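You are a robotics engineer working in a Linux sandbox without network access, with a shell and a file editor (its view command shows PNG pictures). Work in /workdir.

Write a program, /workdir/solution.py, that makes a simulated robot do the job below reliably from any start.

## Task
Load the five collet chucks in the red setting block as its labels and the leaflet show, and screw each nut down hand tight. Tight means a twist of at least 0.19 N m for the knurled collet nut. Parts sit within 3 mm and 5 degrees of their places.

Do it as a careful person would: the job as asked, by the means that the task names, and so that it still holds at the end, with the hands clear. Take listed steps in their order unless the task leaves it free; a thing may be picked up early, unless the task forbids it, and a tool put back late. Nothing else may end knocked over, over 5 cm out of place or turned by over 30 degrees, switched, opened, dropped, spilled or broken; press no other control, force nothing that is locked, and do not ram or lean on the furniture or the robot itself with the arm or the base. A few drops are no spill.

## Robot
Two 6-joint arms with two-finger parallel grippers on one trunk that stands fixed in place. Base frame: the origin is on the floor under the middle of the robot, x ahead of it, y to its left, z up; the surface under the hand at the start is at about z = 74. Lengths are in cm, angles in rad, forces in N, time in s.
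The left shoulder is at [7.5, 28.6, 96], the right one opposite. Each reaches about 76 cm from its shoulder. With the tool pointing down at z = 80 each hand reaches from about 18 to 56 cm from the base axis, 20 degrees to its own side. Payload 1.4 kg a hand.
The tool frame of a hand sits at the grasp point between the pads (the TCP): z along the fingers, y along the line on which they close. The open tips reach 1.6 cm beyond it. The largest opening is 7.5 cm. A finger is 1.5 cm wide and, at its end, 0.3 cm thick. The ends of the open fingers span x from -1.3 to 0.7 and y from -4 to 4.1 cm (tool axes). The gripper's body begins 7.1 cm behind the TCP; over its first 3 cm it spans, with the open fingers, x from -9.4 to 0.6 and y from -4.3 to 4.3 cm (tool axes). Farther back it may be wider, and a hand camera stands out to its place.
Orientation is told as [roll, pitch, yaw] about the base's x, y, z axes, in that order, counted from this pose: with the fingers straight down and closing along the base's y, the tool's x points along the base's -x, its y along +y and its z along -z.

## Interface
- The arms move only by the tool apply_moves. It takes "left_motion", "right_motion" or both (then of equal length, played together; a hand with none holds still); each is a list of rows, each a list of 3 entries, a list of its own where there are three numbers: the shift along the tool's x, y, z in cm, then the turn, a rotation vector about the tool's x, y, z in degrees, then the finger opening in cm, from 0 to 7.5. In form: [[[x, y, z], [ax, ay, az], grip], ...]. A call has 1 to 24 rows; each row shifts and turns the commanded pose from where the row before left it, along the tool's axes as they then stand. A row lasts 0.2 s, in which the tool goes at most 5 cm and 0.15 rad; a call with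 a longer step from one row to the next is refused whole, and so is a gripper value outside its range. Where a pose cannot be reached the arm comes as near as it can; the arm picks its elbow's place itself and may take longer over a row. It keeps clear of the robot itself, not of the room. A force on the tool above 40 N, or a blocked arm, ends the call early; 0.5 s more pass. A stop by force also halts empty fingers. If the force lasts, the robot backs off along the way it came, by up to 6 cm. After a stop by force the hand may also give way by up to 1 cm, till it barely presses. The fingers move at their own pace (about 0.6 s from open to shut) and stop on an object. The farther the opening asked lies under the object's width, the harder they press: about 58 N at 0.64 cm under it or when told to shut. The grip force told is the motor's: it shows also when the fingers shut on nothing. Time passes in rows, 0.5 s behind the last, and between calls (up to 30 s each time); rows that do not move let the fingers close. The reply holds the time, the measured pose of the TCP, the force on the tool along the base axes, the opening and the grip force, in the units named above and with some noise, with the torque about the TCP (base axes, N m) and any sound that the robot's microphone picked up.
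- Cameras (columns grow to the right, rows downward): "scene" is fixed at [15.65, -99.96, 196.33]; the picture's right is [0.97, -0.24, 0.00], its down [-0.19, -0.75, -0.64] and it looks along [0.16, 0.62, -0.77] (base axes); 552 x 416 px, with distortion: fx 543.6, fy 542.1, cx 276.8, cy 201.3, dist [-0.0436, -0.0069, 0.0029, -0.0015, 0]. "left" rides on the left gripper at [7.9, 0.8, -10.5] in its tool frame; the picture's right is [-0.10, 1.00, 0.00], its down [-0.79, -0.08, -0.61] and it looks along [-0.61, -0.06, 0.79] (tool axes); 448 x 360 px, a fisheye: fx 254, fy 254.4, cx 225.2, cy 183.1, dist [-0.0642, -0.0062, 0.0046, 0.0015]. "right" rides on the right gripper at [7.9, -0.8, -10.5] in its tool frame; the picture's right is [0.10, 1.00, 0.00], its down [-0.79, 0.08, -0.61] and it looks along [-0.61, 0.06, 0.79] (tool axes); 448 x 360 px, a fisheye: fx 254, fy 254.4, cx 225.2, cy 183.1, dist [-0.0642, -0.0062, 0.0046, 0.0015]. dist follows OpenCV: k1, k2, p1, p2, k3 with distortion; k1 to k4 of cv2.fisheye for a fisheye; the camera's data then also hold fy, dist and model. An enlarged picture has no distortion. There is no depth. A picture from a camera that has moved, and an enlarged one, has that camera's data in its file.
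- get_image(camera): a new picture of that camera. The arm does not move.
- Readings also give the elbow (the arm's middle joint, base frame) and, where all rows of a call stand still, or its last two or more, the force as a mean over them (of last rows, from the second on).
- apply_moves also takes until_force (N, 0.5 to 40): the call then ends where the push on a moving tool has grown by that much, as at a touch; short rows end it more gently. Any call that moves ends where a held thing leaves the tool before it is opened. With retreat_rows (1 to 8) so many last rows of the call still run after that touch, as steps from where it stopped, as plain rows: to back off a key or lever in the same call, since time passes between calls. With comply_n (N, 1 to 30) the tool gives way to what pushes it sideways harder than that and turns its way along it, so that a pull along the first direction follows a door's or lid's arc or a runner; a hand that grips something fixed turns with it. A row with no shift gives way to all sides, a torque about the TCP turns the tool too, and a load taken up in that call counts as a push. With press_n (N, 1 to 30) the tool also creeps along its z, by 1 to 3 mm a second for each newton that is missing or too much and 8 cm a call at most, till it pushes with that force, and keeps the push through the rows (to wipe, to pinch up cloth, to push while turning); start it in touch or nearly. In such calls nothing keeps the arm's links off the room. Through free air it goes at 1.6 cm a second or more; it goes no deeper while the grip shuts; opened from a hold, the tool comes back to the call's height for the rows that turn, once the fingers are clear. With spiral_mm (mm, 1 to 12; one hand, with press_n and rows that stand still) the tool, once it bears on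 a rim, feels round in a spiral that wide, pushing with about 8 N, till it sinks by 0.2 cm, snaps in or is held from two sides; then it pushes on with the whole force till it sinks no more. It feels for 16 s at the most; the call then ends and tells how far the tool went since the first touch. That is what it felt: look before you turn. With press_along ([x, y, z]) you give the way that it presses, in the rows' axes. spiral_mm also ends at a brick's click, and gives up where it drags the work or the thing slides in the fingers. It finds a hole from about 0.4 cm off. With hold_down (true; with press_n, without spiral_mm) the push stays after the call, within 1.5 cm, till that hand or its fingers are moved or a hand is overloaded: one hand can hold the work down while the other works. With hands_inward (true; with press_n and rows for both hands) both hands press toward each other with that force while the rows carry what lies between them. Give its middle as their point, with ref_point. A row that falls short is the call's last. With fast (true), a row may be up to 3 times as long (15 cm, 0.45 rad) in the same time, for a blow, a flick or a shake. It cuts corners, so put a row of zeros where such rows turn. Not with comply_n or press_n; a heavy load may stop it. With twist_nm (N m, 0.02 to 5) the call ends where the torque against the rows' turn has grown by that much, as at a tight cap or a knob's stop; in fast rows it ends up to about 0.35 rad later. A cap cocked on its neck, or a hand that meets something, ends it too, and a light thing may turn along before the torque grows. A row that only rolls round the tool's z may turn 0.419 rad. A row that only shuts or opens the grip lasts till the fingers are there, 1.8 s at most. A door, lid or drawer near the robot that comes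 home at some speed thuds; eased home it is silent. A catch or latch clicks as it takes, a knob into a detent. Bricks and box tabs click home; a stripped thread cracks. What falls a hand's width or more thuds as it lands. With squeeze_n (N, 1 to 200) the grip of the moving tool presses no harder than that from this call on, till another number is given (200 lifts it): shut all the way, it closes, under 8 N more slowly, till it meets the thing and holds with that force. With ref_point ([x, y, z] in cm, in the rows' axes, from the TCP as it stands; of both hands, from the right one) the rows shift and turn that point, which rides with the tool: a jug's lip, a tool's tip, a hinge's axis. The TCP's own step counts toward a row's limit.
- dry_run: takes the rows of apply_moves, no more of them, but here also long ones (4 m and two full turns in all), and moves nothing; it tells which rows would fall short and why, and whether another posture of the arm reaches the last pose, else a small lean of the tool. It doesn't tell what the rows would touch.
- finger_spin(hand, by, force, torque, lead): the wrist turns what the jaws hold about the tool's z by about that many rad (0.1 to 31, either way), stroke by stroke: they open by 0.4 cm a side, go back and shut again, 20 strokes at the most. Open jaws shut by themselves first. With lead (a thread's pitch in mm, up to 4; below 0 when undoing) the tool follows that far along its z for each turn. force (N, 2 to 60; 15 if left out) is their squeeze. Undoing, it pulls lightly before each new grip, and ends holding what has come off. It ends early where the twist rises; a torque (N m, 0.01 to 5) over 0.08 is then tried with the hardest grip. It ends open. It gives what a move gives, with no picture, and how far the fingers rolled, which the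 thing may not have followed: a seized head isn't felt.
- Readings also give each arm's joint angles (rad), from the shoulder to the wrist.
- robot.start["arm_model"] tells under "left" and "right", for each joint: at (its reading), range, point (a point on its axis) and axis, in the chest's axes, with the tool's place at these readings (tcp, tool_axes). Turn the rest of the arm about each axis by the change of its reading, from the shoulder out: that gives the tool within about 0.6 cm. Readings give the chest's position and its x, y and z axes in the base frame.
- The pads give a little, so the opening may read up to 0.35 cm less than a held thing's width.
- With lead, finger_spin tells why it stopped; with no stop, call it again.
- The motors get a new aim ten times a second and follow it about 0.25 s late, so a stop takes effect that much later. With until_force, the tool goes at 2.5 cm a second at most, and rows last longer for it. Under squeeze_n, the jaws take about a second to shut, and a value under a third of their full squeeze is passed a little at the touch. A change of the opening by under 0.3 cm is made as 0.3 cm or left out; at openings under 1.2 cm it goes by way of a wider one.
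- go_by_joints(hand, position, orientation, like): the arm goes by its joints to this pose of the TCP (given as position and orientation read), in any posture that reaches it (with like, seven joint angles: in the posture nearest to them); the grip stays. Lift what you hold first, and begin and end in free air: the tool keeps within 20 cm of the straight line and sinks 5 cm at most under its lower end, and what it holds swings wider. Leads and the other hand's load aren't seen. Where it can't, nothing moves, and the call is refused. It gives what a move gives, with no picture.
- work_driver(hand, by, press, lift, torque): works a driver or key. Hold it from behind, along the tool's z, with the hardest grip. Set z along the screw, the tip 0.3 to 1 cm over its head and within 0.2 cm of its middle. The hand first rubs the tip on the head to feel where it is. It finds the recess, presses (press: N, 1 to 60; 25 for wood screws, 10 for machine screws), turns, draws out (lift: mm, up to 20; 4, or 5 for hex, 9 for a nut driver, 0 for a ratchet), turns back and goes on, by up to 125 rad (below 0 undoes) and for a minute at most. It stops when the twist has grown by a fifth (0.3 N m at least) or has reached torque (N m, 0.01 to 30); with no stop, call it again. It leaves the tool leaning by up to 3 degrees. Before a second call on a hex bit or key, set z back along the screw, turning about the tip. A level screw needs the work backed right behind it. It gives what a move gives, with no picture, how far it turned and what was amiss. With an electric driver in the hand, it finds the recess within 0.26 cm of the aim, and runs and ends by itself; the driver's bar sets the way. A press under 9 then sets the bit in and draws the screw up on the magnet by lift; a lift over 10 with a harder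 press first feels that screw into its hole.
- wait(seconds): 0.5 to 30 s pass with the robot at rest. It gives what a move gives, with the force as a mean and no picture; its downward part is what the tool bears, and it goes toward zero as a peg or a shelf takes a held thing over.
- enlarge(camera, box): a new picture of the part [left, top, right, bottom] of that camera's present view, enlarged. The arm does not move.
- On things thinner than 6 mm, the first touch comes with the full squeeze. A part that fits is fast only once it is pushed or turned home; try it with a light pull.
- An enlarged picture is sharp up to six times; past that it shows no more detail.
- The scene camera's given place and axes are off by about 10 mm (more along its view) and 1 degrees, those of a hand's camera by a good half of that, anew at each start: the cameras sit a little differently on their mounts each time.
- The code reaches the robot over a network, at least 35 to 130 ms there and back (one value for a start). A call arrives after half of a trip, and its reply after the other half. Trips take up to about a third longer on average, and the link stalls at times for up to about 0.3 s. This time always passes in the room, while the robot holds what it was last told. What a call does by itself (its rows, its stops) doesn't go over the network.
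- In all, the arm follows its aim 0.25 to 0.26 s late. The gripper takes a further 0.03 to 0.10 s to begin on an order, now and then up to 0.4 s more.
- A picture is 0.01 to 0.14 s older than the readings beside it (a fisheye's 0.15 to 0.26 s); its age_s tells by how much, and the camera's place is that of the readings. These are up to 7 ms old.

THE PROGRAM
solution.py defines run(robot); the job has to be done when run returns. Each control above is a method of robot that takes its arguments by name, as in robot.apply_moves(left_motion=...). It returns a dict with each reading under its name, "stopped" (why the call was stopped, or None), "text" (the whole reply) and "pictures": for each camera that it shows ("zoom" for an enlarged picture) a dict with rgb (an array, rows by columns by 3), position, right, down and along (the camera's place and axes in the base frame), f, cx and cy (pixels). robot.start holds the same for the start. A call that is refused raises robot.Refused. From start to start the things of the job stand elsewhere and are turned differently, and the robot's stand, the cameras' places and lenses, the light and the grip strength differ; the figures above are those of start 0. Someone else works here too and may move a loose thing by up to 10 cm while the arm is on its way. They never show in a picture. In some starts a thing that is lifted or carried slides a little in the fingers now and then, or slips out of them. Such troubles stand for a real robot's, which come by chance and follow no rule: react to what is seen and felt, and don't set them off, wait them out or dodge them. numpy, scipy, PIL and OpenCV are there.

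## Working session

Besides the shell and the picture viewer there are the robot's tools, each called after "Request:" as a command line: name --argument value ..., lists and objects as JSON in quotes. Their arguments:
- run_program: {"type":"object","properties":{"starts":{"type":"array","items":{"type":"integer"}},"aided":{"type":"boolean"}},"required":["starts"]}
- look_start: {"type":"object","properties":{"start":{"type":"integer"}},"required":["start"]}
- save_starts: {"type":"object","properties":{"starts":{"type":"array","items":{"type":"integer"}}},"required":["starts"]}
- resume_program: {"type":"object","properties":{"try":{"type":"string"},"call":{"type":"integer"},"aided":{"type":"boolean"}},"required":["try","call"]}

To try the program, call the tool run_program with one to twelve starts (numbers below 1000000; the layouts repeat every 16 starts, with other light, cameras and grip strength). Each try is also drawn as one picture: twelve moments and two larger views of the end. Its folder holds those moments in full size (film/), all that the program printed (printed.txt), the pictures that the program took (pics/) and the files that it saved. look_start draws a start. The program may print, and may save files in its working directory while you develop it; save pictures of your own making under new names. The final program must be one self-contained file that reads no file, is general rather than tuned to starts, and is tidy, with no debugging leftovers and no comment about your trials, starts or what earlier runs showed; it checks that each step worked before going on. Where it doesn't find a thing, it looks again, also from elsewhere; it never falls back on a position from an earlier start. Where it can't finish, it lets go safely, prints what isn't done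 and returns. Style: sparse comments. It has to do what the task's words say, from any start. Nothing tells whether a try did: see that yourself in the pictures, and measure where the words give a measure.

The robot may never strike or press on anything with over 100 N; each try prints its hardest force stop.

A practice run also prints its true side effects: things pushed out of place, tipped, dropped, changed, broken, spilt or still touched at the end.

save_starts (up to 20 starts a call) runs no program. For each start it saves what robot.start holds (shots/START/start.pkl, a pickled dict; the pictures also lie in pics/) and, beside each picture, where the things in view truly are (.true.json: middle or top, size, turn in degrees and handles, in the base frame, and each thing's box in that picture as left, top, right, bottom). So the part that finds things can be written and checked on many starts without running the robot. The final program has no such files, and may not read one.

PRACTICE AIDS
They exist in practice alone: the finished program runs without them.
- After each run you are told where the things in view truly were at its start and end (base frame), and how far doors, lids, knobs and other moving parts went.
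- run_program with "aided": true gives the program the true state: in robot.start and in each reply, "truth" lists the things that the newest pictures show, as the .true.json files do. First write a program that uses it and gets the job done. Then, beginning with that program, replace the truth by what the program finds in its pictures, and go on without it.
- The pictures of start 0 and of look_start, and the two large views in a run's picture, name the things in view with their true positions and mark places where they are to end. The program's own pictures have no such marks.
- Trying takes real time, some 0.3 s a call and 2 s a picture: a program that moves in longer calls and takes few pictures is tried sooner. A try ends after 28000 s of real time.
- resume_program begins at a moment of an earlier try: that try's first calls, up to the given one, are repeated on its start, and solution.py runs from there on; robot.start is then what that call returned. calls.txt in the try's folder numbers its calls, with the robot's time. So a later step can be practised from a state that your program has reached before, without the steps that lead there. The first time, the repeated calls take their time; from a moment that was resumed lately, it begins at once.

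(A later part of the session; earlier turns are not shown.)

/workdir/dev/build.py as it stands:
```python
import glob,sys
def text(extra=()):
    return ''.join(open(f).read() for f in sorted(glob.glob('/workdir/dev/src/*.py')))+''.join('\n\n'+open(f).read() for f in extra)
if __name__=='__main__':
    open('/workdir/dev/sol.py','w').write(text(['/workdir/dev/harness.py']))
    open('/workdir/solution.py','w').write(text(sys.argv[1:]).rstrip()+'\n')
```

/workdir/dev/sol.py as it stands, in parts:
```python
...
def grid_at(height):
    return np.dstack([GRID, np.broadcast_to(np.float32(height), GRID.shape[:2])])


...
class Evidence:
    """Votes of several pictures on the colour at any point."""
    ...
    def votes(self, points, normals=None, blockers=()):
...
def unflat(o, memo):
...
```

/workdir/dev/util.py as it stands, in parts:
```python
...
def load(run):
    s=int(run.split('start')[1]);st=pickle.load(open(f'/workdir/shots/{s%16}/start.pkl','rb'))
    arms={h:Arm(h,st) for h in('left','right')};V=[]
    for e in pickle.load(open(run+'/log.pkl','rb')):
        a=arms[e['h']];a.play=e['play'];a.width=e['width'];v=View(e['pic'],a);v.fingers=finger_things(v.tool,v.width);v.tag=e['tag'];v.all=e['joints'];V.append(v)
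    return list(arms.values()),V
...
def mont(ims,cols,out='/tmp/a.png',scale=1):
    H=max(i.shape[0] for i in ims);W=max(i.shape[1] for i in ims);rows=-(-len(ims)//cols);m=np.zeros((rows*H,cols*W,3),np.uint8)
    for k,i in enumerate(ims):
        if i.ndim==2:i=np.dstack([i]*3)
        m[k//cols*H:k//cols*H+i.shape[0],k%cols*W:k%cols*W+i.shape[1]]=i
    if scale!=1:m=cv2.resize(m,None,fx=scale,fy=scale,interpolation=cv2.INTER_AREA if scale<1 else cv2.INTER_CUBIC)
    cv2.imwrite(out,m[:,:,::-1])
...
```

```bash
cd /workdir/dev/src; cat 50_body.py 60_survey.py 65_hands.py 70_handle.py; cd ..; cat harness.py x_common.py x_survey.py
```

```text
# ---------------------------------------------------------------- moving and looking

WIDE = (76, 0, 374, 230)


class Body:
    """The robot's controls, in terms of true poses."""

    def __init__(self, robot):
        self.robot, self.reply = robot, robot.start
        self.arms = [Arm(name, robot.start) for name in ("left", "right")]
        self.lens = {arm: robot.start["pictures"][arm.name] for arm in self.arms}

    def other(self, arm):
        return self.arms[arm is self.arms[0]]

    def take(self, reply):
        self.reply = reply
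        for arm in self.arms:
            arm.read = arm.pose_in(reply)
            arm.follow(arm.joints_read(arm.read))
            arm.width = reply[arm.name + "_width"]
        return reply

    def wait(self, seconds=0.5):
        return self.take(self.robot.wait(seconds=seconds))

    @staticmethod
    def paced(arm, way, speed, weight, fresh, count=None):
        """Commands and likely readings, one a row, along a list of true joint angles; it starts and ends gently."""
        q = np.vstack([arm.true_joints()] + list(way))
        q = np.vstack([np.linspace(a, b, 8, endpoint=False) for a, b in zip(q[:-1], q[1:])] + [q[-1:]])
        aims, readings = arm.commands(q, arm.weight if weight is None else weight, fresh)
        tools = arm.forward(aims)
        along = np.r_[0, np.cumsum(row_lengths(tools[:-1], tools[1:]) / np.repeat(np.broadcast_to(speed, len(way)), 8) + 1e-7)]
        count = count or int(np.ceil(along[-1] + (1.5 if along[-1] > 0.5 else 0)))
        steps = np.ones(count)
        steps[[0, -1]] = 0.4 if count > 2 else 1
        at = np.cumsum(steps) / steps.sum() * along[-1]
        rows = np.stack([np.interp(at, along, column) for column in np.hstack([aims, readings]).T], -1)
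        return rows[:, :6], rows[:, 6:]

    def drive(self, ways, speed=0.95, weight=None, fresh=False, **options):
        """Runs the arms through lists of true joint angles; gives the reason if it was stopped."""
        count = max(len(self.paced(arm, way, speed, weight, fresh)[0]) for arm, way in ways.items())
        aims, readings = {}, {}
        for arm, way in ways.items():
            aims[arm], readings[arm] = self.paced(arm, way, speed, weight, fresh, count)
            arm.weight = arm.weight if weight is None else weight
        for part in (slice(first, first + 24) for first in range(0, count, 24)):
            rows = {}
            for arm, q in aims.items():
                poses, arm.aim = arm.forward(np.vstack([arm.aim, q[part]])), q[part][-1]
                rows[arm.name + "_motion"] = [[m[:3, 3].tolist(), np.degrees(turn_vector(m[:3, :3])).tolist(), arm.grip]
                                              for m in inverse(poses[:-1]) @ poses[1:]]
            reply = self.robot.apply_moves(**rows, **options)
            stopped = reply["stopped"] or "out of reach" in reply["text"] and "out of reach"
            for arm in readings if not stopped else ():
                for q in readings[arm][part][:-2]:
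                    arm.follow(q)
            self.take(reply)
            if stopped:
                for arm in aims:
                    arm.assume_free()
                return stopped
        return None

    def set_grip(self, arm, width, **options):
        arm.grip = float(np.clip(width, 0, 7.5))
        return self.take(self.robot.apply_moves(**{arm.name + "_motion": [[[0, 0, 0], [0, 0, 0], arm.grip]]}, **options))

    def look(self, arm, box=WIDE):
        return View(self.robot.enlarge(camera=arm.name, box=list(box))["pictures"]["zoom"], arm)

    def look_at(self, arm, points, margin=1.0):
        """The sharpest picture that shows these points with a margin round them."""
        lens, c = self.lens[arm], carry(inverse(arm.camera()), np.reshape(points, (-1, 3)))
        flat, pad = c[:, :2] / np.maximum(c[:, 2:], 1), margin / max(c[:, 2].min(), 1)
        low, high = flat.min(0) - pad, flat.max(0) + pad
        middle, half = (low + high) / 2, max((high - low).max() / 2, 0.15)
        size = np.array(lens["rgb"].shape[1::-1])
        aim = np.clip(fisheye_pixels(lens, np.r_[middle, 1.0]), 12, size - 12)
        box = None
        for reach in np.linspace(8, 190, 92):
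            box = np.r_[np.maximum(aim - reach, 0), np.minimum(aim + reach, size)]
            corners = np.array([box[[i, j]] for i in (0, 2) for j in (1, 3)])
            spans = cv2.fisheye.undistortPoints(
                corners[None], np.array([[lens["f"], 0, lens["cx"]], [0, lens["fy"], lens["cy"]], [0, 0, 1]]),
                np.asarray(lens["dist"], float))[0]
            got = np.ptp(spans, axis=0).max() / 2
            if got >= half + abs((spans.min(0) + spans.max(0)) / 2 - middle).max():
                break
        return self.look(arm, np.round(box).astype(int).tolist())


# ---------------------------------------------------------------- survey

MIRROR = np.array([-1, 1, 1, 1, -1, -1])
SURVEY = np.array([
    [-0.59, 0.16, 1.81, 0.70, -0.57, -1.72], [-0.46, 0.44, 1.50, 1.03, 0.06, -1.73],
    [-0.49, -0.37, 1.75, 1.31, 0.54, -1.21], [-1.10, -0.11, 2.20, 1.37, 0.53, 0.20],
    [-0.54, 0.58, 1.20, 1.24, -0.23, 1.26], [-0.07, 0.05, 2.04, 0.51, 0.22, 1.25],
    [0.22, 0.17, 1.52, 1.19, 0.13, 1.90], [0.72, -0.73, 2.38, 0.89, -0.27, 1.71],
    [0.65, 0.55, 1.15, 1.14, -0.45, 1.55], [0.60, 0.27, 1.07, 1.30, -0.49, -0.01],
    [0.88, 0.00, 2.02, 1.30, -0.62, -0.18], [0.34, 0.26, 1.64, 1.19, -0.46, -1.76]])
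PARK = np.array([0.55, -0.55, 2.0, 1.35, 0.0, 0.0])


def own_side(arm, q):
    return q if arm.side > 0 else q * MIRROR


# ---------------------------------------------------------------- safe moves and close looks

class Hands(Body):
    """Moves that keep clear of the things that are known."""

    def __init__(self, robot):
        super().__init__(robot)
        self.things = []

    def resting(self, *but):
        return [t for t in self.things if t not in but and all(t is not arm.load for arm in self.arms)]

    def take(self, reply):
        super().take(reply)
        for arm in self.arms:
            if arm.load:
                arm.load.pose = arm.tool @ arm.hold
        return reply

    def balls(self, arm):
        more = [part_balls(arm.load, arm.hold)] if arm.load else [hand_balls(arm.grip)] * int(abs(arm.grip - arm.width) > 0.5)
        return np.vstack([hand_balls(arm.width)] + more)

    def in_the_way(self, arm):
        other = self.other(arm)
        return self.resting() + [TRUNK] + arm_things(other) + [other.load] * bool(other.load)

    def travel(self, arm, q, margin=2.5):
        """Goes to these joint angles if there is a free way."""
        found = route(arm, q, self.balls(arm), self.in_the_way(arm), margin)
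        arm.assume_free()
        stopped = found and self.drive({arm: found[0]}, found[1])
        if stopped:
            raise Trouble(stopped)
        return bool(found)

    def park(self, arm):
        return any(self.travel(arm, own_side(arm, PARK), margin) for margin in (2.5, 2.5, 1.0))

    def go(self, arm, q):
        """Goes to these joint angles; the other arm makes way if it has to."""
        near = clearance(*arm_balls(arm, q, self.balls(arm)), arm_things(self.other(arm)), 4.0, 0) < 3.0
        if near or not self.travel(arm, q):
            self.park(self.other(arm))
            if not (self.travel(arm, q) or self.travel(arm, q, 1.0)):
                raise Trouble("no free way")

    def slide(self, arm, pose, speed=0.2, **options):
        """A straight move of the tool; gives the reason if it was stopped."""
        q, room = arm.inverse(blend(arm.tool, pose, int(2 * row_lengths(arm.tool, pose)) + 1))
        if room.min() < -0.03:
            raise Trouble("out of reach")
        return self.drive({arm: q}, speed, **options)

    def settle(self, arm, pose, within=0.12, speed=0.2):
        """Goes to a pose and makes up for what the soft joints fall short."""
        for _ in range(3):
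            stopped = self.slide(arm, pose, speed)
            if stopped:
                raise Trouble(stopped)
            off = gap(pose, arm.tool)
            if norm(off[:3]) < within and norm(off[3:]) < within / 6:
                break

    def look(self, arm, box=WIDE):
        view, other = super().look(arm, box), self.other(arm)
        view.fingers += arm_things(other)
        return view

    def watch(self, arm, spots, unlike=(), keep_off=(), **wishes):
        """Brings an arm's camera to where it sees these spots."""
        things = self.in_the_way(arm) + list(keep_off)
        for q in vantage(arm, spots, things, [t for t in things if t.distance(np.asarray(spots)).min() > 0.1], unlike, **wishes):
            if norm(q - arm.true_joints()) < 1e-3 or self.travel(arm, q):
                return True
        return False


# ---------------------------------------------------------------- picking up and putting in

HOVER = 1.2


@dataclass(eq=False)
class Seat:
    """Where a part goes: its pose on a holder, and the heights above that where it enters and where it is let go."""
    holder: Thing
    local: np.ndarray
    mouth: float
    drop: float

    def pose(self, height=0.0):
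        return shifted(self.holder.pose @ self.local, height * self.holder.axis)


@dataclass
class Move:
    cost: float
    arm: Arm
    grip: int
    take: int
    give: int


class Handler(Hands):
    def note(self, *what):
        pass

    def plan(self, part, lift, seat):
        """The least awkward way to bring a part straight to a seat."""
        things, moves = self.resting(part) + [TRUNK], []
        for arm in self.arms:
            take = grip_costs(arm, part, lift, things)
            give = grip_costs(arm, part.at(seat.pose(seat.drop)), seat.mouth - seat.drop + HOVER + 0.5, things, take.min(1) < NEVER)
            total = take.min(1) + give.min(1) + grips(part)[2]
            best = total.argmin()
            moves.append(Move(total[best], arm, best, take[best].argmin(), give[best].argmin()))
        return min(moves, key=lambda move: move.cost)

    def close_on(self, arm, part, grip, spin):
        pose, width, _ = (column[grip] for column in grips(part))
        arm.grip = width + SPARE
        self.go(arm, arm.inverse(backed(part.pose @ SPINS[spin] @ pose, BACK))[0])
        view, before = self.look_at(arm, part.corners, 1.0), part.pose
        met = fit(part, [view], freedom(part, 0.25, 0.03), 0.7, blockers=self.resting())
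        self.note("pregrasp", [view], [part], met, part.foot - before[:3, 3])
        tool = part.pose @ SPINS[spin] @ pose
        self.settle(arm, backed(tool, 1.5), 0.25, 0.3)
        self.settle(arm, tool)
        self.set_grip(arm, 0)
        hold = inverse(arm.tool) @ part.pose
        centre = carry(hold, [pose[2, 3] * Z])[0]
        hold = swung(hold, turn_between(hold[:3, 2], unit(hold[:3, 2] * [1, 0, 1])), centre)
        arm.load, arm.hold = part, shifted(hold, -centre[1] * Y)
        self.note("closed", [], [], arm.width, width, gap(tool, arm.tool))

    def pick(self, move, part, lift):
        self.close_on(move.arm, part, move.grip, move.take)
        self.slide(move.arm, shifted(move.arm.tool, lift * Z), 0.3)

    def aim(self, arm, seat, height, within):
        """Lines the held part up with its seat at this height, as both cameras see it."""
        part = arm.load
        for attempt in range(4):
            spots = [part.foot, part.point(0, 0, min(part.shape.length, 8)), seat.pose(seat.mouth - 1.5)[:3, 3]]
            views = [self.look_at(eye, spots, part.shape.radius + 0.8) for eye in self.arms]
            known = fit(seat.holder, views, leeway(0), 0.45, 0.25, self.things)
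            free = leeway((0.25, 0.1, 0.25), (0.012, 0.05), 0.012, arm.tool[:3, :3])
            before = part.pose
            met = fit(part, views, free, 0.7 if attempt == 0 else 0.3, blockers=self.things, centre=arm.tool[:3, 3])
            arm.hold = inverse(arm.tool) @ part.pose
            goal = seat.pose(height)
            off, lean = goal[:3, 3] - part.foot, turn_between(part.axis, goal[:3, 2])
            self.note("aim", views, [part, seat.holder], known, met, part.foot - before[:3, 3], np.degrees(gap(before, part.pose)[3:]), off, np.degrees(turn_vector(lean)))
            if norm(off[:2]) < within and norm(turn_vector(lean)) < 0.02:
                return
            self.settle(arm, shifted(swung(arm.tool, lean, part.foot), off), 0.7 * within, 0.15)

    def bring(self, move, seat):
        arm, part = move.arm, move.arm.load
        turned = SPINS[move.give] @ inverse(SPINS[move.take])
        tools = [seat.pose(height) @ turned @ inverse(arm.hold) for height in (seat.mouth + HOVER, seat.drop)]
        self.go(arm, arm.inverse(tools[0])[0])
        keep_off = [t for tool in (tools[1], backed(tools[1], BACK)) for t in arm_things(arm, arm.inverse(tool)[0])]
        mouth = seat.pose(seat.mouth)[:3, 3]
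        ring = about(Z, np.arange(6) * np.pi / 3)[..., 0] * (part.shape.radius * (part.kind != "chuck") + 0.3)
        self.watch(self.other(arm), np.vstack([mouth + ring + h * Z for h in (0.2, 1.4)]), [arm.camera()[:3, 3]], keep_off, steep=0.45)

    def release(self, arm, width):
        self.set_grip(arm, width)
        arm.load = None
        self.slide(arm, backed(arm.tool, BACK), 0.3)


import pickle, time, os, traceback
np.set_printoptions(precision=2, suppress=True, linewidth=220)


class Spy:
    def __init__(self, robot, log):
        self._r, self._log, self.start, self.Refused, self.n = robot, log, robot.start, robot.Refused, 0

    def __getattr__(self, name):
        def call(**kw):
            r = getattr(self._r, name)(**kw)
            self.n += 1
            if name != 'enlarge':
                with open('moves.pkl', 'ab') as f: pickle.dump((self.n, name, kw, {k: v for k, v in r.items() if k not in ('pictures', 'truth')}), f)
            if r.get("stopped"):
                print("  call", self.n, name, {k: v for k, v in kw.items() if "motion" not in k and k not in ("press_along", "ref_point")}, "->", r.get("stopped"), file=self._log, flush=True)
            if "sound" in r["text"]:
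                print("  SOUND", self.n, r["text"][r["text"].index("sound"):][:120].replace("\n", " "), file=self._log, flush=True)
            return r
        return call


def fmt(x):
    if isinstance(x, (float, np.floating)): return "%.2f" % x
    if isinstance(x, Thing): return "%s%s@%s" % (x.kind, x.size or "", x.middle.round(1))
    if isinstance(x, Arm): return x.name
    if isinstance(x, (list, tuple)): return "(" + " ".join(map(fmt, x)) + ")"
    return str(x)


SHAPES = dict(block=BLOCK, rack=RACK, stand=STAND, strip=STRIP, leaflet=LEAFLET, chuck=CHUCK, nut=NUT, **{"collet%d" % z: COLLETS[z] for z in SIZES}, **{"cutter%d" % z: CUTTERS[z] for z in SIZES})
SHAPES.update(fl=FINGERS[1], fr=FINGERS[-1], hand=HAND, **{"link%d" % i: s for i, s in enumerate(LINKS)})


def flat(o, memo):
    """Plain containers only, so that any later version of the code can load it."""
    if id(o) in memo: return memo[id(o)]
    if isinstance(o, Shape):
        return {"__shape": [k for k, v in SHAPES.items() if v is o][0]}
    if type(o).__name__ in ("Arm", "View", "Thing", "Seat", "Move", "Station"):
        memo[id(o)] = d = {"__cls": type(o).__name__}
        d["v"] = {k: flat(v, memo) for k, v in vars(o).items()}
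        return d
    if isinstance(o, dict): return {"__dict": [(flat(k, memo), flat(v, memo)) for k, v in o.items()]}
    if isinstance(o, (list, tuple, set)): return type(o)(flat(v, memo) for v in o) if not isinstance(o, set) else {"__set": [flat(v, memo) for v in o]}
    return o


def unflat(o, memo):
    if isinstance(o, dict):
        if id(o) in memo: return memo[id(o)]
        if "__shape" in o: return SHAPES[o["__shape"]]
        if "__set" in o: return {unflat(v, memo) for v in o["__set"]}
        if "__dict" in o: return {unflat(k, memo): unflat(v, memo) for k, v in o["__dict"]}
        memo[id(o)] = x = object.__new__(globals()[o["__cls"]])
        vars(x).update({k: unflat(v, memo) for k, v in o["v"].items()})
        return x
    if isinstance(o, (list, tuple)): return type(o)(unflat(v, memo) for v in o)
    return o


def overlay(v, things, blockers=(), sc=1):
    im = (255 * (v.rgb / 255.) ** 0.7).astype(np.uint8)
    if sc != 1: im = cv2.resize(im, None, fx=sc, fy=sc, interpolation=cv2.INTER_CUBIC)
    for t, col in zip(things, itertools.cycle([(255, 0, 255), (0, 255, 0), (0, 200, 255)])):
        if not len(t.shape.rims) + len(t.shape.lines): continue
        for u in Probes(t, v, t.middle, list(blockers), 130).uv:
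            cv2.circle(im, tuple(np.int32((u * sc + (sc - 1) / 2) * 16)), 12, col, -1, cv2.LINE_AA, 4)
    return im


def spied(cls):
    class Dev(cls):
        SKIP = ("robot", "log", "reply", "t0", "evidence", "shot", "c0")

        def __init__(self, robot, resume=None):
            self.log, self.t0, self.shot, self.c0 = open("log.txt", "a"), time.time(), 0, time.process_time()
            if resume is None:
                super().__init__(Spy(robot, self.log))
            else:
                self.robot, self.reply = Spy(robot, self.log), robot.start
                n, state = pickle.load(open(resume, "rb"))
                vars(self).update(unflat(state, {}))
                self.robot.n = n
                self.take(robot.wait(seconds=0.5)); self.robot.n += 1

        def note(self, tag, views=(), things=(), *what):
            name = ""
            if len(views):
                self.shot += 1
                name = "n%03d_%s" % (self.shot, tag)
                ims = [overlay(v, things, getattr(self, "things", [])) for v in views]
                cv2.imwrite(name + ".jpg", np.hstack(ims)[..., ::-1], [cv2.IMWRITE_JPEG_QUALITY, 88])
                pickle.dump(flat((list(views), list(things), list(self.things)), {}), open(name + ".pkl", "wb"))
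            print("[%d t%.0f r%.0f c%.0f]" % (self.robot.n, self.reply["clock"], time.time() - self.t0, time.process_time() - self.c0), name or tag, *map(fmt, what), file=self.log, flush=True)

        def save(self, tag=""):
            pickle.dump((self.robot.n, flat({k: v for k, v in vars(self).items() if k not in self.SKIP}, {})), open("state%04d.pkl" % self.robot.n, "wb"))
            self.note("SAVED " + tag)

        def feel(self, arm):
            return np.array(self.reply.get(arm.name + "_mean force", self.reply[arm.name + "_ft_force"])), np.array(self.reply[arm.name + "_torque"])
    return Dev
def first_look(job):
    L, R = job.arms; views = []
    job.drive({R: [own_side(R, PARK)]})
    for ql, qr in zip(SURVEY, SURVEY[::-1]):
        job.drive({L: [ql], R: [qr * MIRROR]})
        views += [job.look(a) for a in job.arms]
    tracks, tips, cloud = calibrate(views, job.arms)
    F = find_fixtures(views, cloud); level(views, job.arms, tracks, tips, F[:4])
    for f in F[:4]:
        f.pose[2, 3] = BENCH
        fit(f, best_views(f, views, F, 8), leeway((.3, .3, 0), 0, .01), .6, blockers=F)
    ev = Evidence(views, F); known = []
    for kind, size, n in [('chuck', 0, 5), ('nut', 0, 5)] + [('collet', z, 1) for z in SIZES]:
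        known += [t for t in find_parts(kind, size, n, ev, known)[:n] if t.rating > .44 and 13 < t.middle[0] < 74 and (size != 12 or t.upright)]
    known += [Thing('cutter', CUTTERS[z], frame(pos=F[2].point(x, y, .4)), z) for z, (x, y) in zip((10, 6, 12, 9, 8), STAND_HOLES)]
    job.things, job.views = F + known, views
    job.note("found", [], [], job.things)
    job.save("survey")


def shot(job, arm, thing, tag, z=True, spin=0):
    views = [job.look_at(a, thing.corners, 1.0) for a in job.arms]
    met = fit(thing, views, leeway((.15, .15, .5), .02, spin), 0.9, blockers=job.things)
    job.note(tag, views, [thing], met, "foot", thing.foot, "axis", thing.axis, "yaw", np.degrees(heading(thing.pose[:3, 0])))


def lower(job, arm, total, step):
    done = 0; top = arm.tool.copy()
    while done < total - 1e-6:
        by = min(step(total - done), total - done); done += by
        z0 = arm.tool[2, 3]
        st = job.slide(arm, shifted(arm.tool, -by * Z), 0.1)
        job.note("lower", [], [], by, "went", z0 - arm.tool[2, 3], "sum", arm.tool[:3, 3] - top[:3, 3], "foot", arm.load.foot, *job.feel(arm), st)
        if st or top[2, 3] - arm.tool[2, 3] < done - 0.6: break


def run(robot):
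    job = spied(Handler)(robot)
    L, R = job.arms; views = []
    job.drive({R: [own_side(R, PARK)]})
    for ql, qr in zip(SURVEY, SURVEY[::-1]):
        for a in job.arms: a.assume_free()
        st = job.drive({L: [ql], R: [qr * MIRROR]})
        job.note("pose", [], [], np.degrees(L.true_joints() - ql), np.degrees(R.true_joints() - qr * MIRROR), st)
        views += [job.look(a) for a in job.arms]
    job.views = views
    job.save("raw")
    rng = np.random.default_rng(0)
    for arm in (L,):
        goal = frame(about(Z, -.5) @ about(Y, -.4) @ DOWN, (40, 5, 100))
        job.park(R); job.travel(arm, arm.inverse(goal)[0])
        for k in range(10):
            goal = shifted(swung(goal, turn(rng.normal(0, .008, 3)), goal[:3, 3]), rng.normal(0, .15, 3))
            out = [norm(gap(goal, arm.tool)[:3])]
            for _ in range(2):
                job.slide(arm, goal, .15); out.append(norm(gap(goal, arm.tool)[:3]))
            job.note("fine", [], [], np.array(out))
```

```bash
cd /workdir/dev; cat x_phys2.py; cat t_find.py; cat top.py prep.py; cat util.py | head -90; cat mock.py; cat t_plan.py; cat par.sh; ls /tmp/*.pkl | head -50
```

```text
def droop_test(job):
    block = job.things[0]
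    seat = Seat(block, frame(pos=np.r_[POCKETS[3], 0.75]), 7.1, 0.85)
    move, chuck = min([(job.plan(t, 3, seat), t) for t in job.things if t.kind == "chuck"], key=lambda o: o[0].cost); arm = move.arm
    job.park(job.other(arm)); job.pick(move, chuck, 12); job.note("hold", [], [], arm, arm.hold.tolist()); job.save("held")
    rng = np.random.default_rng(1); n = 0
    for _ in range(4000):
        if n >= 22: break
        q = own_side(arm, rng.uniform([-.9, -.3, .7, -.8, -1.2, -1.8], [.5, 1.2, 2.4, 1.4, 1.2, 1.8]))
        if norm(q - arm.true_joints()) > 1.8 or clearance(*arm_balls(arm, q, job.balls(arm)), job.in_the_way(arm), 4) < 3.5 or clearance(*arm_balls(arm, q, job.balls(arm)), job.resting(), 10) < 9 or arm.forward(q)[2, 2] > .1 or arm.forward(q)[0, 3] < 30: continue
        if job.travel(arm, q, 4):
            n += 1; job.note("pose", [], [], np.degrees(arm.true_joints() - q))


def thread_test(job):
    arm = job.arms[1]; nut = [t for t in job.things if t.kind == "nut" and t.foot[2] > 85][0]
    chuck = [t for t in job.things if t.kind == "chuck" and t.upright][0]
    nut.pose = frame(pos=np.r_[chuck.foot[:2], 87.1]); n = 8
    c = grip_costs(arm, nut, 0.3, job.resting(nut) + [TRUNK]) + grips(nut)[2][:, None]
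    c = np.max([np.roll(c, i, 1) for i in range(n + 1)], 0); g, sp = np.unravel_index(c.argmin(), c.shape)
    job.note("turnplan", [], [], c[g, sp], np.degrees(turn_vector(grips(nut)[0][g][:3, :3] @ DOWN)))
    job.close_on(arm, nut, g, sp); centre = nut.foot.copy(); arm.load = None; t00 = arm.tool.copy(); total = 0
    for stroke in range(22):
        t0 = arm.tool.copy(); job.set_grip(arm, 0, squeeze_n=12); w = arm.width
        way = [arm.inverse(shifted(swung(arm.tool, about(Z, -b), centre), -0.1 * b * Z))[0] for b in np.linspace(0, np.radians(12 * n), 10)[1:]]
        st = job.drive({arm: way}, .6, twist_nm=.35)
        d = np.degrees(turn_vector(arm.tool[:3, :3] @ t0[:3, :3].T)); total += d[2]
        job.note("stroke", [], [], stroke, w, arm.width, d, total, "z", arm.tool[2, 3] - t00[2, 3], *job.feel(arm), st)
        job.set_grip(arm, 4.6); dz = arm.tool[2, 3] - t00[2, 3]
        views = [job.look_at(a, nut.corners, 1.0) for a in job.arms[:1]]
        fit(chuck, views, leeway(0), .45, .2, job.things); met = fit(nut, views, leeway((.02, .02, .2), .005), .4, blockers=job.things)
        job.note("nut", views, [nut, chuck], met, nut.foot - chuck.foot)
        if st and stroke > 0: break
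        goal = shifted(t00, (nut.foot[2] - centre[2]) * Z)
        job.drive({arm: [arm.inverse(swung(goal, about(Z, -b), centre))[0] for b in np.linspace(-np.radians(d[2]), 0, 10)]}, .9)
    job.slide(arm, backed(arm.tool, BACK), .3); job.save("end")


def key_test(job):
    block = job.things[0]; chuck = [t for t in job.things if t.kind == "chuck" and t.upright][0]; arm = job.arms[1]
    need = wrap(heading(block.pose[:3, 0]) - heading(chuck.pose[:3, 0]), np.pi); centre = block.point(*POCKETS[3], 1.6)
    chuck.pose = frame(about(Z, heading(chuck.pose[:3, 0])), centre)
    n = int(abs(need) / np.radians(12)) + 2; sign = int(np.sign(need))
    c = grip_costs(arm, chuck.at(shifted(chuck.pose, -.85 * Z)), 1.0, job.resting(chuck) + [TRUNK]) + grips(chuck)[2][:, None]
    c = np.max([np.roll(c, -sign * i, 1) for i in range(n + 1)], 0); g, sp = np.unravel_index(c.argmin(), c.shape)
    tool = chuck.pose @ SPINS[sp] @ grips(chuck)[0][g]; arm.grip = 3.9
    job.go(arm, arm.inverse(backed(tool, BACK))[0]); view = job.look_at(arm, chuck.corners, 2.0); before = view.eye.copy()
    met = fit(block, [view], leeway(0), .45, .25, job.things); shift = view.eye - before
    job.note("block", [view], [chuck, block], met, shift)
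    tool = shifted(tool, -shift); centre = centre - shift
    job.settle(arm, backed(tool, 1.5), .25, .3); job.settle(arm, tool); job.set_grip(arm, 0); t0 = arm.tool.copy(); job.note("closed", [], [], gap(tool, t0))
    at = 0
    for to, down, speed in ((abs(need) - .2, 0, .6), (abs(need) + .2, .5, .12), (abs(need) - .2, .5, .12), (abs(need) + .2, .5, .12)):
        way = [arm.inverse(shifted(swung(t0, about(Z, sign * b), centre), -down * Z))[0] for b in np.linspace(at, to, 12)[1:]]
        st = job.drive({arm: way}, speed); at = sign * turn_vector(arm.tool[:3, :3] @ t0[:3, :3].T)[2]
        job.note("turn", [], [], np.degrees(to), np.degrees(turn_vector(arm.tool[:3, :3] @ t0[:3, :3].T)), carry(arm.tool @ inverse(t0), [centre])[0] - centre, *job.feel(arm), st)
        if arm.tool[2, 3] < t0[2, 3] - .45: break
    job.release(arm, 3.9); shot(job, arm, chuck, "chuck_turned", spin=.3)


def run(robot):
    where = os.getcwd().split("start")[-1]; R = "/workdir/runs/008_start"
    state, test = {"0": (R + "0/state0185.pkl", thread_test), "13": (R + "13/state0078.pkl", key_test), "9": (R + "9/state0037.pkl", droop_test)}[robot.where if type(robot).__name__ == "Mock" else where]
    job = spied(Handler)(robot, state)
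    if type(robot).__name__ == "Mock": robot.job = job
    try: test(job)
    except Exception:
        traceback.print_exc(file=job.log); job.log.flush(); print("failed")
from util import *
import sys,time
for s in map(int,sys.argv[1:]):
    arms,S,c,F,_,_=unflat(pickle.load(open(f'/tmp/cal{s}.pkl','rb')),{})
    t1=time.time();ev=Evidence(S,F);T=truth(s);off=np.r_[F[2].foot[:2]-[u for u in T if 'purple' in u['name']][0]['centre'][:2],0]
    ev.explain([Thing('cutter',CUTTERS[z],frame(pos=F[2].point(x,y,.4)),z) for z,(x,y) in zip((10,6,12,9,8),STAND_HOLES)]);txt=f'{s} '
    for group in ([('chuck',0,5)],[('collet',z,1) for z in SIZES[:4]]+[('nut',0,5)],[('collet',12,1)]):
      new=[]
      for kind,size,n in group:
        r=find_parts(kind,size,n,ev);new+=[t for t in r[:n] if t.rating>.45];txt+=' %s%s:'%(kind[:2],size or '')
        for i,t in enumerate(r[:n+1]):
            d=min([norm(t.middle-off-u['centre']) for u in T if (kind in u['name'].split()[-1]) and (not size or COLOURS[size] in u['name'])]+[99])
            txt+=('|' if i==n else '')+'%d%s '%(100*t.rating,'' if d<1 or kind=='nut' or i==n else 'X')
      ev.explain(new)
    print(txt,'t%.0f'%(time.time()-t1),flush=True)
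    pickle.dump(flat(F+ev.known,{}),open(f'/tmp/world{s}.pkl','wb'))
    f=f'/tmp/mos{s}.npy'
    if not os.path.exists(f): np.save(f,rectify(S,np.array([0,0,75.5]),-Y,X,(-66,66),(10,80),5.6,100))
    im=np.load(f)
    for t in ev.known+F:
        P=t.edges(t.middle+[0,0,300],.3)[0] if t.kind!='leaflet' else t.corners
        for p in P: cv2.circle(im,(int((66-p[1])*5.6),int((80-p[0])*5.6)),0,(0,255,0) if t in F else (255,0,255))
    cv2.putText(im,str(s),(5,40),0,1,(255,0,0),2);np.save(f'/tmp/top{s}.npy',im)
from util import *
import sys
mont([np.load(f'/tmp/top{s}.npy') for s in sys.argv[1:]],2)
from util import *
import sys,time
for s in map(int,sys.argv[1:]):
    t0=time.time()
    st=unflat(pickle.load(open(glob.glob(f'/workdir/runs/01[57]_start{s}/state0037.pkl')[0],'rb'))[1],{});arms,S=st['arms'],st['views']
    tr,tips,c=calibrate(S,arms);t1=time.time();F=find_fixtures(S,c);t2=time.time();level(S,arms,tr,tips,F[:4]);t3=time.time()
    for f in F[:4]:
        z=f.pose[2,3];f.pose[2,3]=BENCH;f.rating=fit(f,best_views(f,S,F,8),leeway((.3,.3,0),0,.01),.6,blockers=F)
    print(s,len(c),[(f.kind,f.foot[:2].round(0).tolist(),round(float(np.degrees(heading(f.pose[:3,0])))),round(f.rating,2)) for f in F],np.round([t1-t0,t2-t1,t3-t2,time.time()-t3],1),flush=True)
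    pickle.dump(flat((arms,S,c,F,tr,tips),{}),open(f'/tmp/cal{s}.pkl','wb'))
import pickle,json,glob,os
os.environ['OMP_NUM_THREADS']='1';os.environ['OPENBLAS_NUM_THREADS']='1'
from sol import *
import warnings;warnings.filterwarnings('ignore')
np.set_printoptions(precision=2,suppress=True,linewidth=200)
def load(run):
    s=int(run.split('start')[1]);st=pickle.load(open(f'/workdir/shots/{s%16}/start.pkl','rb'))
    arms={h:Arm(h,st) for h in('left','right')};V=[]
    for e in pickle.load(open(run+'/log.pkl','rb')):
        a=arms[e['h']];a.play=e['play'];a.width=e['width'];v=View(e['pic'],a);v.fingers=finger_things(v.tool,v.width);v.tag=e['tag'];v.all=e['joints'];V.append(v)
    return list(arms.values()),V
def truth(s):
    th={}
    for f in glob.glob(f'/workdir/shots/{s%16}/pics/*.true.json'):
        for t in json.load(open(f))['things']: th[(t['name'],tuple(t['centre']))]=t
    return list(th.values())
def moves(run):
    out=[]
    with open(f"/workdir/runs/{run}/moves.pkl","rb") as f:
        while True:
            try: out.append(pickle.load(f))
            except EOFError: return out
def mont(ims,cols,out='/tmp/a.png',scale=1):
    H=max(i.shape[0] for i in ims);W=max(i.shape[1] for i in ims);rows=-(-len(ims)//cols);m=np.zeros((rows*H,cols*W,3),np.uint8)
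    for k,i in enumerate(ims):
        if i.ndim==2:i=np.dstack([i]*3)
        m[k//cols*H:k//cols*H+i.shape[0],k%cols*W:k%cols*W+i.shape[1]]=i
    if scale!=1:m=cv2.resize(m,None,fx=scale,fy=scale,interpolation=cv2.INTER_AREA if scale<1 else cv2.INTER_CUBIC)
    cv2.imwrite(out,m[:,:,::-1])
class FV(View):
    def __init__(s,e,arm=None):
        s.rgb=e['rgb'];s.f=e['f'];s.centre=e['centre'];s.pose=e['pose'].copy();s.size=np.array(s.rgb.shape[1::-1]);s.tag=e.get('tag');s.e=e;s.arm=arm
        s.fingers=[];s.joints=e.get('joints');s.play=e.get('play');s.width=e.get('width',7.5)
def geo(s):
    log,cal=pickle.load(open(f'/workdir/runs/006_start{s}/geo.pkl','rb'));st=pickle.load(open(f'/workdir/shots/{s%16}/start.pkl','rb'))
    arms={h:Arm(h,st) for h in('left','right')}
    f=f'/tmp/geo{s}.pkl'
    if os.path.exists(f): return pickle.load(open(f,'rb'))
    V=[FV(e,arms[e['h']]) for e in log];level0(s,V[:24],list(arms.values()))
    for v in V[24:]: v.pose=v.arm.camera(v.joints,v.play)
    pickle.dump(V,open(f,'wb'));return V
def level0(s,S,arms):
    import copy
    for v in S: v.pose=v.arm.camera(v.joints,v.play)
    calibrate(S,arms);(pt,sh,rays),tips=calibrate.dbg;pt=list(pt);sh=list(sh);rays=list(rays);H=[]
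    for t in truth(s):
        if 'collet' in t['name'].split()[-1] and t['tilt']==0 or 'nut' in t['name']:
            c0=np.r_[t['centre'][:2],t['foot_top_z'][0]];th=Thing('x',NUT if 'nut' in t['name'] else COLLETS[8],frame(pos=c0))
            vs=sorted([v for v in S if v.inside(v.project(c0),20) and v.project(c0)[1]<300],key=lambda v:norm(v.eye-c0))[:8]
            fit(th,vs,leeway(.8),1.5);i=max(pt)+1;H.append((i,c0[2]+th.shape.hull[2]))
            for v in vs:
                w=copy.copy(v)
                if fit(th,[w],leeway(0),.25,slack=.2)>.5: pt.append(i);sh.append(S.index(v));rays.append(w.own_rays(w.project(th.middle)))
    adjust(S,arms,(np.array(pt),np.array(sh),np.array(rays)),tips,np.repeat([.004,.002,.0012],4),H)
def mosaic(S,o,ex,ey,xr,yr,res,k=5):
    xs=np.arange(xr[0],xr[1],1/res);ys=np.arange(yr[1],yr[0],-1/res);P=o+xs[None,:,None]*ex+ys[:,None,None]*ey;ims=[];W=[];n=np.cross(ex,ey)
    for v in S:
        uv=v.project(P).astype(np.float32);d=v.eye-P
        W.append(v.inside(uv)*(uv[...,1]<(300 if v.f<260 else 500))*np.maximum(d@n,0)*v.f/norm(d)**2*(-d@v.pose[:3,2]>3));ims.append(cv2.remap(v.rgb,uv,None,cv2.INTER_CUBIC))
    W=np.array(W);ims=np.array(ims);o=np.argsort(-W,0)[:k];sel=np.take_along_axis(ims,o[...,None],0).astype(np.float32);sel[np.take_along_axis(W,o,0)<=0]=np.nan
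    return np.nan_to_num(np.nanmedian(sel,0)).astype(np.uint8)
def rectify(v,o,ex,ey,xr,yr,res=80,grid=0.5,gain=1,k=5):
    xs=np.arange(xr[0],xr[1],1/res);ys=np.arange(yr[1],yr[0],-1/res)
    P=o+xs[None,:,None]*ex+ys[:,None,None]*ey
    im=mosaic(v,o,ex,ey,xr,yr,res,k) if isinstance(v,list) else cv2.remap(v.rgb,v.project(P).astype(np.float32),None,cv2.INTER_CUBIC)
    if gain!=1: im=(255*(im/255.)**(1/gain)).astype(np.uint8)
    ov=im.copy()
    for x in np.arange(np.ceil(xr[0]/grid)*grid,xr[1],grid):
        c=int(round((x-xr[0])*res));cv2.line(ov,(c,0),(c,len(ys)),(0,255,0) if abs(x-round(x))<1e-6 else (0,160,255),1)
    for y in np.arange(np.ceil(yr[0]/grid)*grid,yr[1],grid):
        c=int(round((yr[1]-y)*res));cv2.line(ov,(0,c),(len(xs),c),(0,255,0) if abs(y-round(y))<1e-6 else (0,160,255),1)
    im=cv2.addWeighted(im,.72,ov,.28,0)
    st=max(1,int(np.ceil(30/res)))
    for x in range(int(np.ceil(xr[0])),int(xr[1])+1,st): cv2.putText(im,str(x),(int((x-xr[0])*res)+2,12),0,.45,(255,0,255),1)
    for y in range(int(np.ceil(yr[0])),int(yr[1])+1,st): cv2.putText(im,str(y),(2,int((yr[1]-y)*res)-2),0,.45,(255,0,255),1)
    return im

def draw(v,things,blockers=(),sc=2,gain=1.5,crop=None):
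    im=cv2.resize((255*(v.rgb/255.)**(1/gain)).astype(np.uint8),None,fx=sc,fy=sc,interpolation=cv2.INTER_CUBIC)
    for t in things:
        p=Probes(t,v,t.middle,list(blockers),300)
        for u in p.uv: cv2.circle(im,tuple(np.int32((u*sc+(sc-1)/2)*16)),14,(0,255,0) if t.kind!='collet' else (255,0,255),-1,cv2.LINE_AA,4)
    if crop:
        u=np.int32(v.project(things[0].middle)*sc);im=cv2.getRectSubPix(im,(crop,crop),tuple(map(float,u)))
    return im
def onz(v,uv,z):
    r=v.rays(uv);return v.eye+r*((z-v.eye[2])/r[...,2])[...,None]
def along(ax,pos,x=Z):
    y=unit(np.cross(ax,x));return frame(np.stack([np.cross(y,ax),y,ax],1),pos)
"""Kinematic stand-in: no physics, no pictures. usage: mock.py STATEFILE  (runs /workdir/solution.py from that state)"""
import sys,os,pickle,types,importlib.util,numpy as np
os.environ['OMP_NUM_THREADS']='1'
def loadsol(path='/workdir/solution.py'):
    spec=importlib.util.spec_from_file_location('solution',path);m=importlib.util.module_from_spec(spec);sys.modules['solution']=m;spec.loader.exec_module(m);return m
class Refused(Exception):pass
class Mock:
    Refused=Refused
    def __init__(s,m,state):
        s.m=m;st=m.unflat(pickle.load(open(state,'rb'))[1],{});s.pose={a.name:a.read.copy() for a in st['arms']};s.w={a.name:a.width for a in st['arms']};s.t=0;s.job=None
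        s.mount={a.name:a.given_mount for a in st['arms']};s.start=s.reply();s.rows=0
    def reply(s):
        r=dict(clock=s.t,stopped=None,text='clock')
        for h,p in s.pose.items():
            r[h+'_position']=p[:3,3].tolist();r[h+'_orientation']=s.m.Rotation.from_matrix(p[:3,:3]@s.m.DOWN).as_euler('xyz').tolist();r[h+'_width']=s.w[h]
            r[h+'_ft_force']=[0,0,0];r[h+'_torque']=[0,0,0];r[h+'_grasp_force']=0
        return r
    def wait(s,seconds):s.t+=seconds;return s.reply()
    def apply_moves(s,**k):
        for h in s.pose:
            rows=k.get(h+'_motion')
            if rows is None:continue
            if not 1<=len(rows)<=24:raise Refused('rows')
            for d,a,g in rows:
                roll=np.hypot(*a[:2])<1e-6
                if np.linalg.norm(d)>5 or np.linalg.norm(a)>np.degrees(.419 if roll else .15) or not 0<=g<=7.5:raise Refused(f'row {d} {a} {g}')
                s.pose[h]=s.pose[h]@s.m.nudge(np.r_[d,np.radians(a)])
            if g>0:s.w[h]=g
            else:
                arm=[a for a in s.job.arms if a.name==h][0];p=arm.tool[:3,3]
                t=min((t for t in s.job.things if len(t.shape.outline)),key=lambda t:s.m.norm(s.m.carry(t.pose,np.outer(np.linspace(.2,.95,12)*t.shape.length,s.m.Z))-p).min()+(.4 if t.kind=='cutter' else 0)-.8*(t.kind=='nut'))
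                hh=(p-t.foot)@t.axis;s.w[h]=min(s.m.grip_places(t.kind,t.shape),key=lambda g:abs(g[0]-hh))[1]-.1
            n=len(rows)
        s.t+=.2*n+.6;return s.reply()
    def enlarge(s,camera,box):
        c=s.pose[camera]@s.mount[camera];s.t+=.15;r=s.reply()
        r['pictures']={'zoom':dict(rgb=np.full((448,448,3),128,np.uint8),f=250,cx=224,cy=224,position=c[:3,3],right=c[:3,0],down=c[:3,1],along=c[:3,2])};return r
def setup(state):
    m=loadsol();r=Mock(m,state);m.fit=lambda *a,**k:.8;return m,r
from util import *
import sys,time
for s in map(int,sys.argv[1:]):
    f=f'/tmp/world{s}.pkl'
    arms,S,c=pickle.load(open(f'/tmp/cal{s}.pkl','rb'))
    if not os.path.exists(f):
        for a in arms:
            own=[v for v in S if v.arm is a];b,l=finger_mask(own)
            for v in own: v.covered=cv2.dilate(np.uint8(b<l),np.ones((5,5),np.uint8))>0
        F=find_fixtures(S,c);ev=Evidence(S,F);known=[]
        for kind,size,n in [('chuck',0,5),('nut',0,5)]+[('collet',z,1) for z in SIZES]:
            known+=[t for t in find_parts(kind,size,n,ev,known)[:n] if t.rating>.44 and 13<t.middle[0]<74 and (size!=12 or t.upright)]
        pickle.dump([(t.kind,t.size,t.pose) for t in F+known],open(f,'wb'))
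    SH=dict(block=BLOCK,rack=RACK,stand=STAND,strip=STRIP,leaflet=LEAFLET,chuck=CHUCK,nut=NUT)
    W=[Thing(k,SH.get(k) or COLLETS[z],p,z) for k,z,p in pickle.load(open(f,'rb'))]
    if s in(6,7):W=[t for t in W if t.kind!='leaflet']
    B=W[0];st=[t for t in W if t.kind=='stand'][0]
    W+=[Thing('cutter',CUTTERS[z],frame(pos=st.point(x,y,.4)),z) for z,(x,y) in zip((10,6,12,9,8),STAND_HOLES)]+[TRUNK]
    print('start',s,B.foot)
    t0=time.time();n=0
    seat={}
    for k,z in enumerate(SIZES):
        p=B.point(*POCKETS[k],0.55);ch=[Thing('chuck',CHUCK,frame(pos=B.point(*q,.55))) for q in POCKETS]
        cu=[Thing('cutter',CUTTERS[zz],frame(pos=B.point(*q,10.4))) for q,zz in zip(POCKETS,SIZES)]
        fx=[t for t in W if not len(t.shape.outline)]
        for kind,sh,h,lift,obs in (('chuck',CHUCK,.85,7.5,ch[:k]),('collet',COLLETS[z],11,3,ch),('cutter',CUTTERS[z],10.3,4,ch+cu[:k]),('nut',NUT,11.5,9,ch+cu)):
            seat[kind,z]=[grip_costs(a,Thing(kind,sh,frame(pos=p+h*Z)),lift,fx+obs).min(1) for a in arms];n+=2
    for t in W:
        if not len(t.shape.outline):continue
        A=[grip_costs(a,t,4,[u for u in W if u is not t]).min(1)+grips(t)[2] for a in arms];n+=2
        print('  %-6s %2d %s %s pick %4.1f %4.1f ->'%(t.kind,t.size,t.middle[:2].round(0),'U' if t.upright else '%4d'%np.degrees(heading(t.axis)),A[0].min(),A[1].min()),
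          ' '.join('%4.1f'%min((a+b).min() for a,b in zip(A,seat[t.kind,z])) for z in ([t.size] if t.size else SIZES)))
    print('  ms',1e3*(time.time()-t0)/n)
#!/bin/bash
# par.sh script.py : runs on layouts 16..31 in two processes
timeout 550 python3 $1 16 17 18 19 20 21 22 23 > /tmp/p1.txt 2>&1 &
timeout 550 python3 $1 24 25 26 27 28 29 30 31 > /tmp/p2.txt 2>&1; wait; cat /tmp/p1.txt /tmp/p2.txt
/tmp/cal0.pkl
/tmp/cal11.pkl
/tmp/cal13.pkl
/tmp/cal16.pkl
/tmp/cal17.pkl
/tmp/cal18.pkl
/tmp/cal19.pkl
/tmp/cal20.pkl
/tmp/cal21.pkl
/tmp/cal22.pkl
/tmp/cal23.pkl
/tmp/cal24.pkl
/tmp/cal25.pkl
/tmp/cal26.pkl
/tmp/cal27.pkl
/tmp/cal28.pkl
/tmp/cal29.pkl
/tmp/cal30.pkl
/tmp/cal31.pkl
/tmp/cal4.pkl
/tmp/cal6.pkl
/tmp/cal7.pkl
/tmp/cal8.pkl
/tmp/cal9.pkl
/tmp/fr.pkl
/tmp/geo0.pkl
/tmp/geo1.pkl
/tmp/s0.pkl
/tmp/world0.pkl
/tmp/world11.pkl
/tmp/world13.pkl
/tmp/world16.pkl
/tmp/world17.pkl
/tmp/world18.pkl
/tmp/world19.pkl
/tmp/world20.pkl
/tmp/world21.pkl
/tmp/world22.pkl
/tmp/world23.pkl
/tmp/world24.pkl
/tmp/world25.pkl
/tmp/world26.pkl
/tmp/world27.pkl
/tmp/world28.pkl
/tmp/world29.pkl
/tmp/world30.pkl
/tmp/world31.pkl
/tmp/world4.pkl
/tmp/world7.pkl
/tmp/world9.pkl
```

```bash
cd /workdir/dev; python3 build.py harness.py; timeout 100 python3 top.py 17 19 20 24 27 29
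```

```text
(no output)
```

View /tmp/a.png

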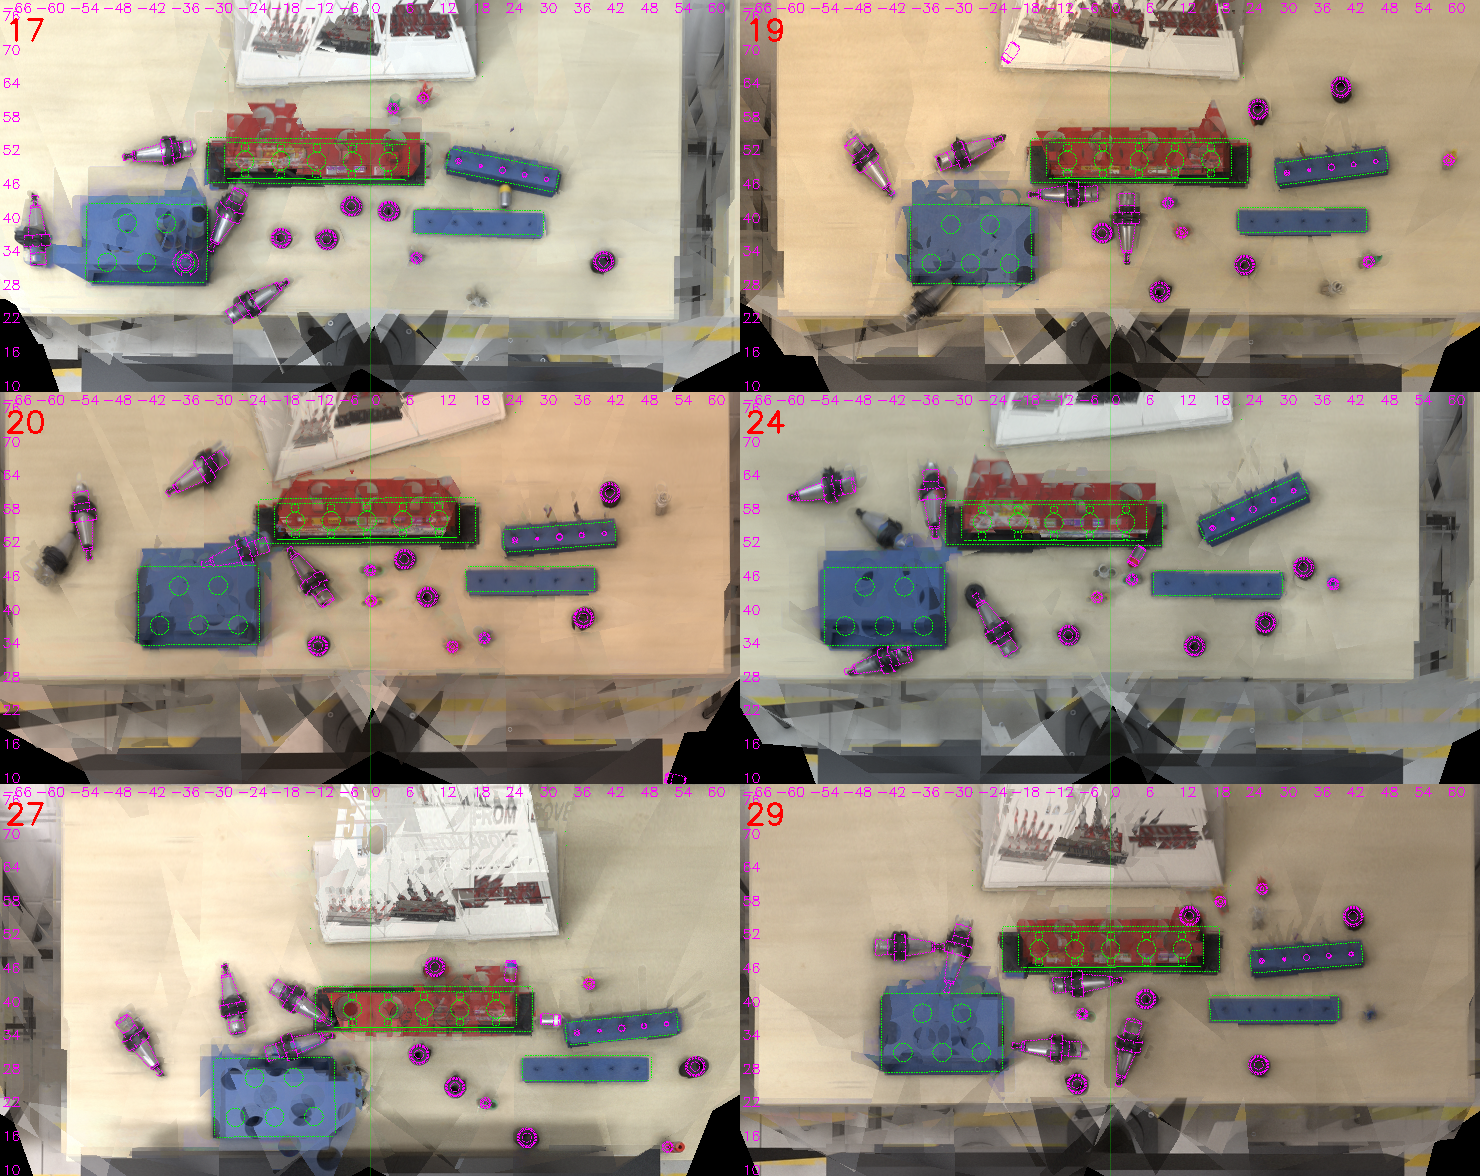

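```bash
cd /workdir/dev; cat > q.py <<'E'
from util import *
import sys,time
ims=[]
for s in (17,19,20,24,27,29):
    arms,S,c,F,_,_=unflat(pickle.load(open(f'/tmp/cal{s}.pkl','rb')),{})
    t=time.time();ev=Evidence(S,F);t1=time.time()
    o=[]
    for h in (0.6,1.2,2.8):
        v,w=ev.votes(grid_at(ev.ground+h)); o.append(v[...,1:].sum(-1))
    print(s,t1-t,time.time()-t1)
    im=np.dstack([o[1],o[1],o[2]])**2*255
    im[w<1.0,0]=255
    ims.append(cv2.resize(np.uint8(im[::-1,::-1]),None,fx=1.55,fy=1.55))
mont(ims,2)
E
timeout 200 python3 q.py
```

```text
17 0.9143712520599365 0.22698736190795898
19 0.8558638095855713 0.2629573345184326
20 0.9014885425567627 0.259077787399292
24 0.8627414703369141 0.222855806350708
27 0.904655933380127 0.26304197311401367
29 0.8426828384399414 0.28701353073120117
```

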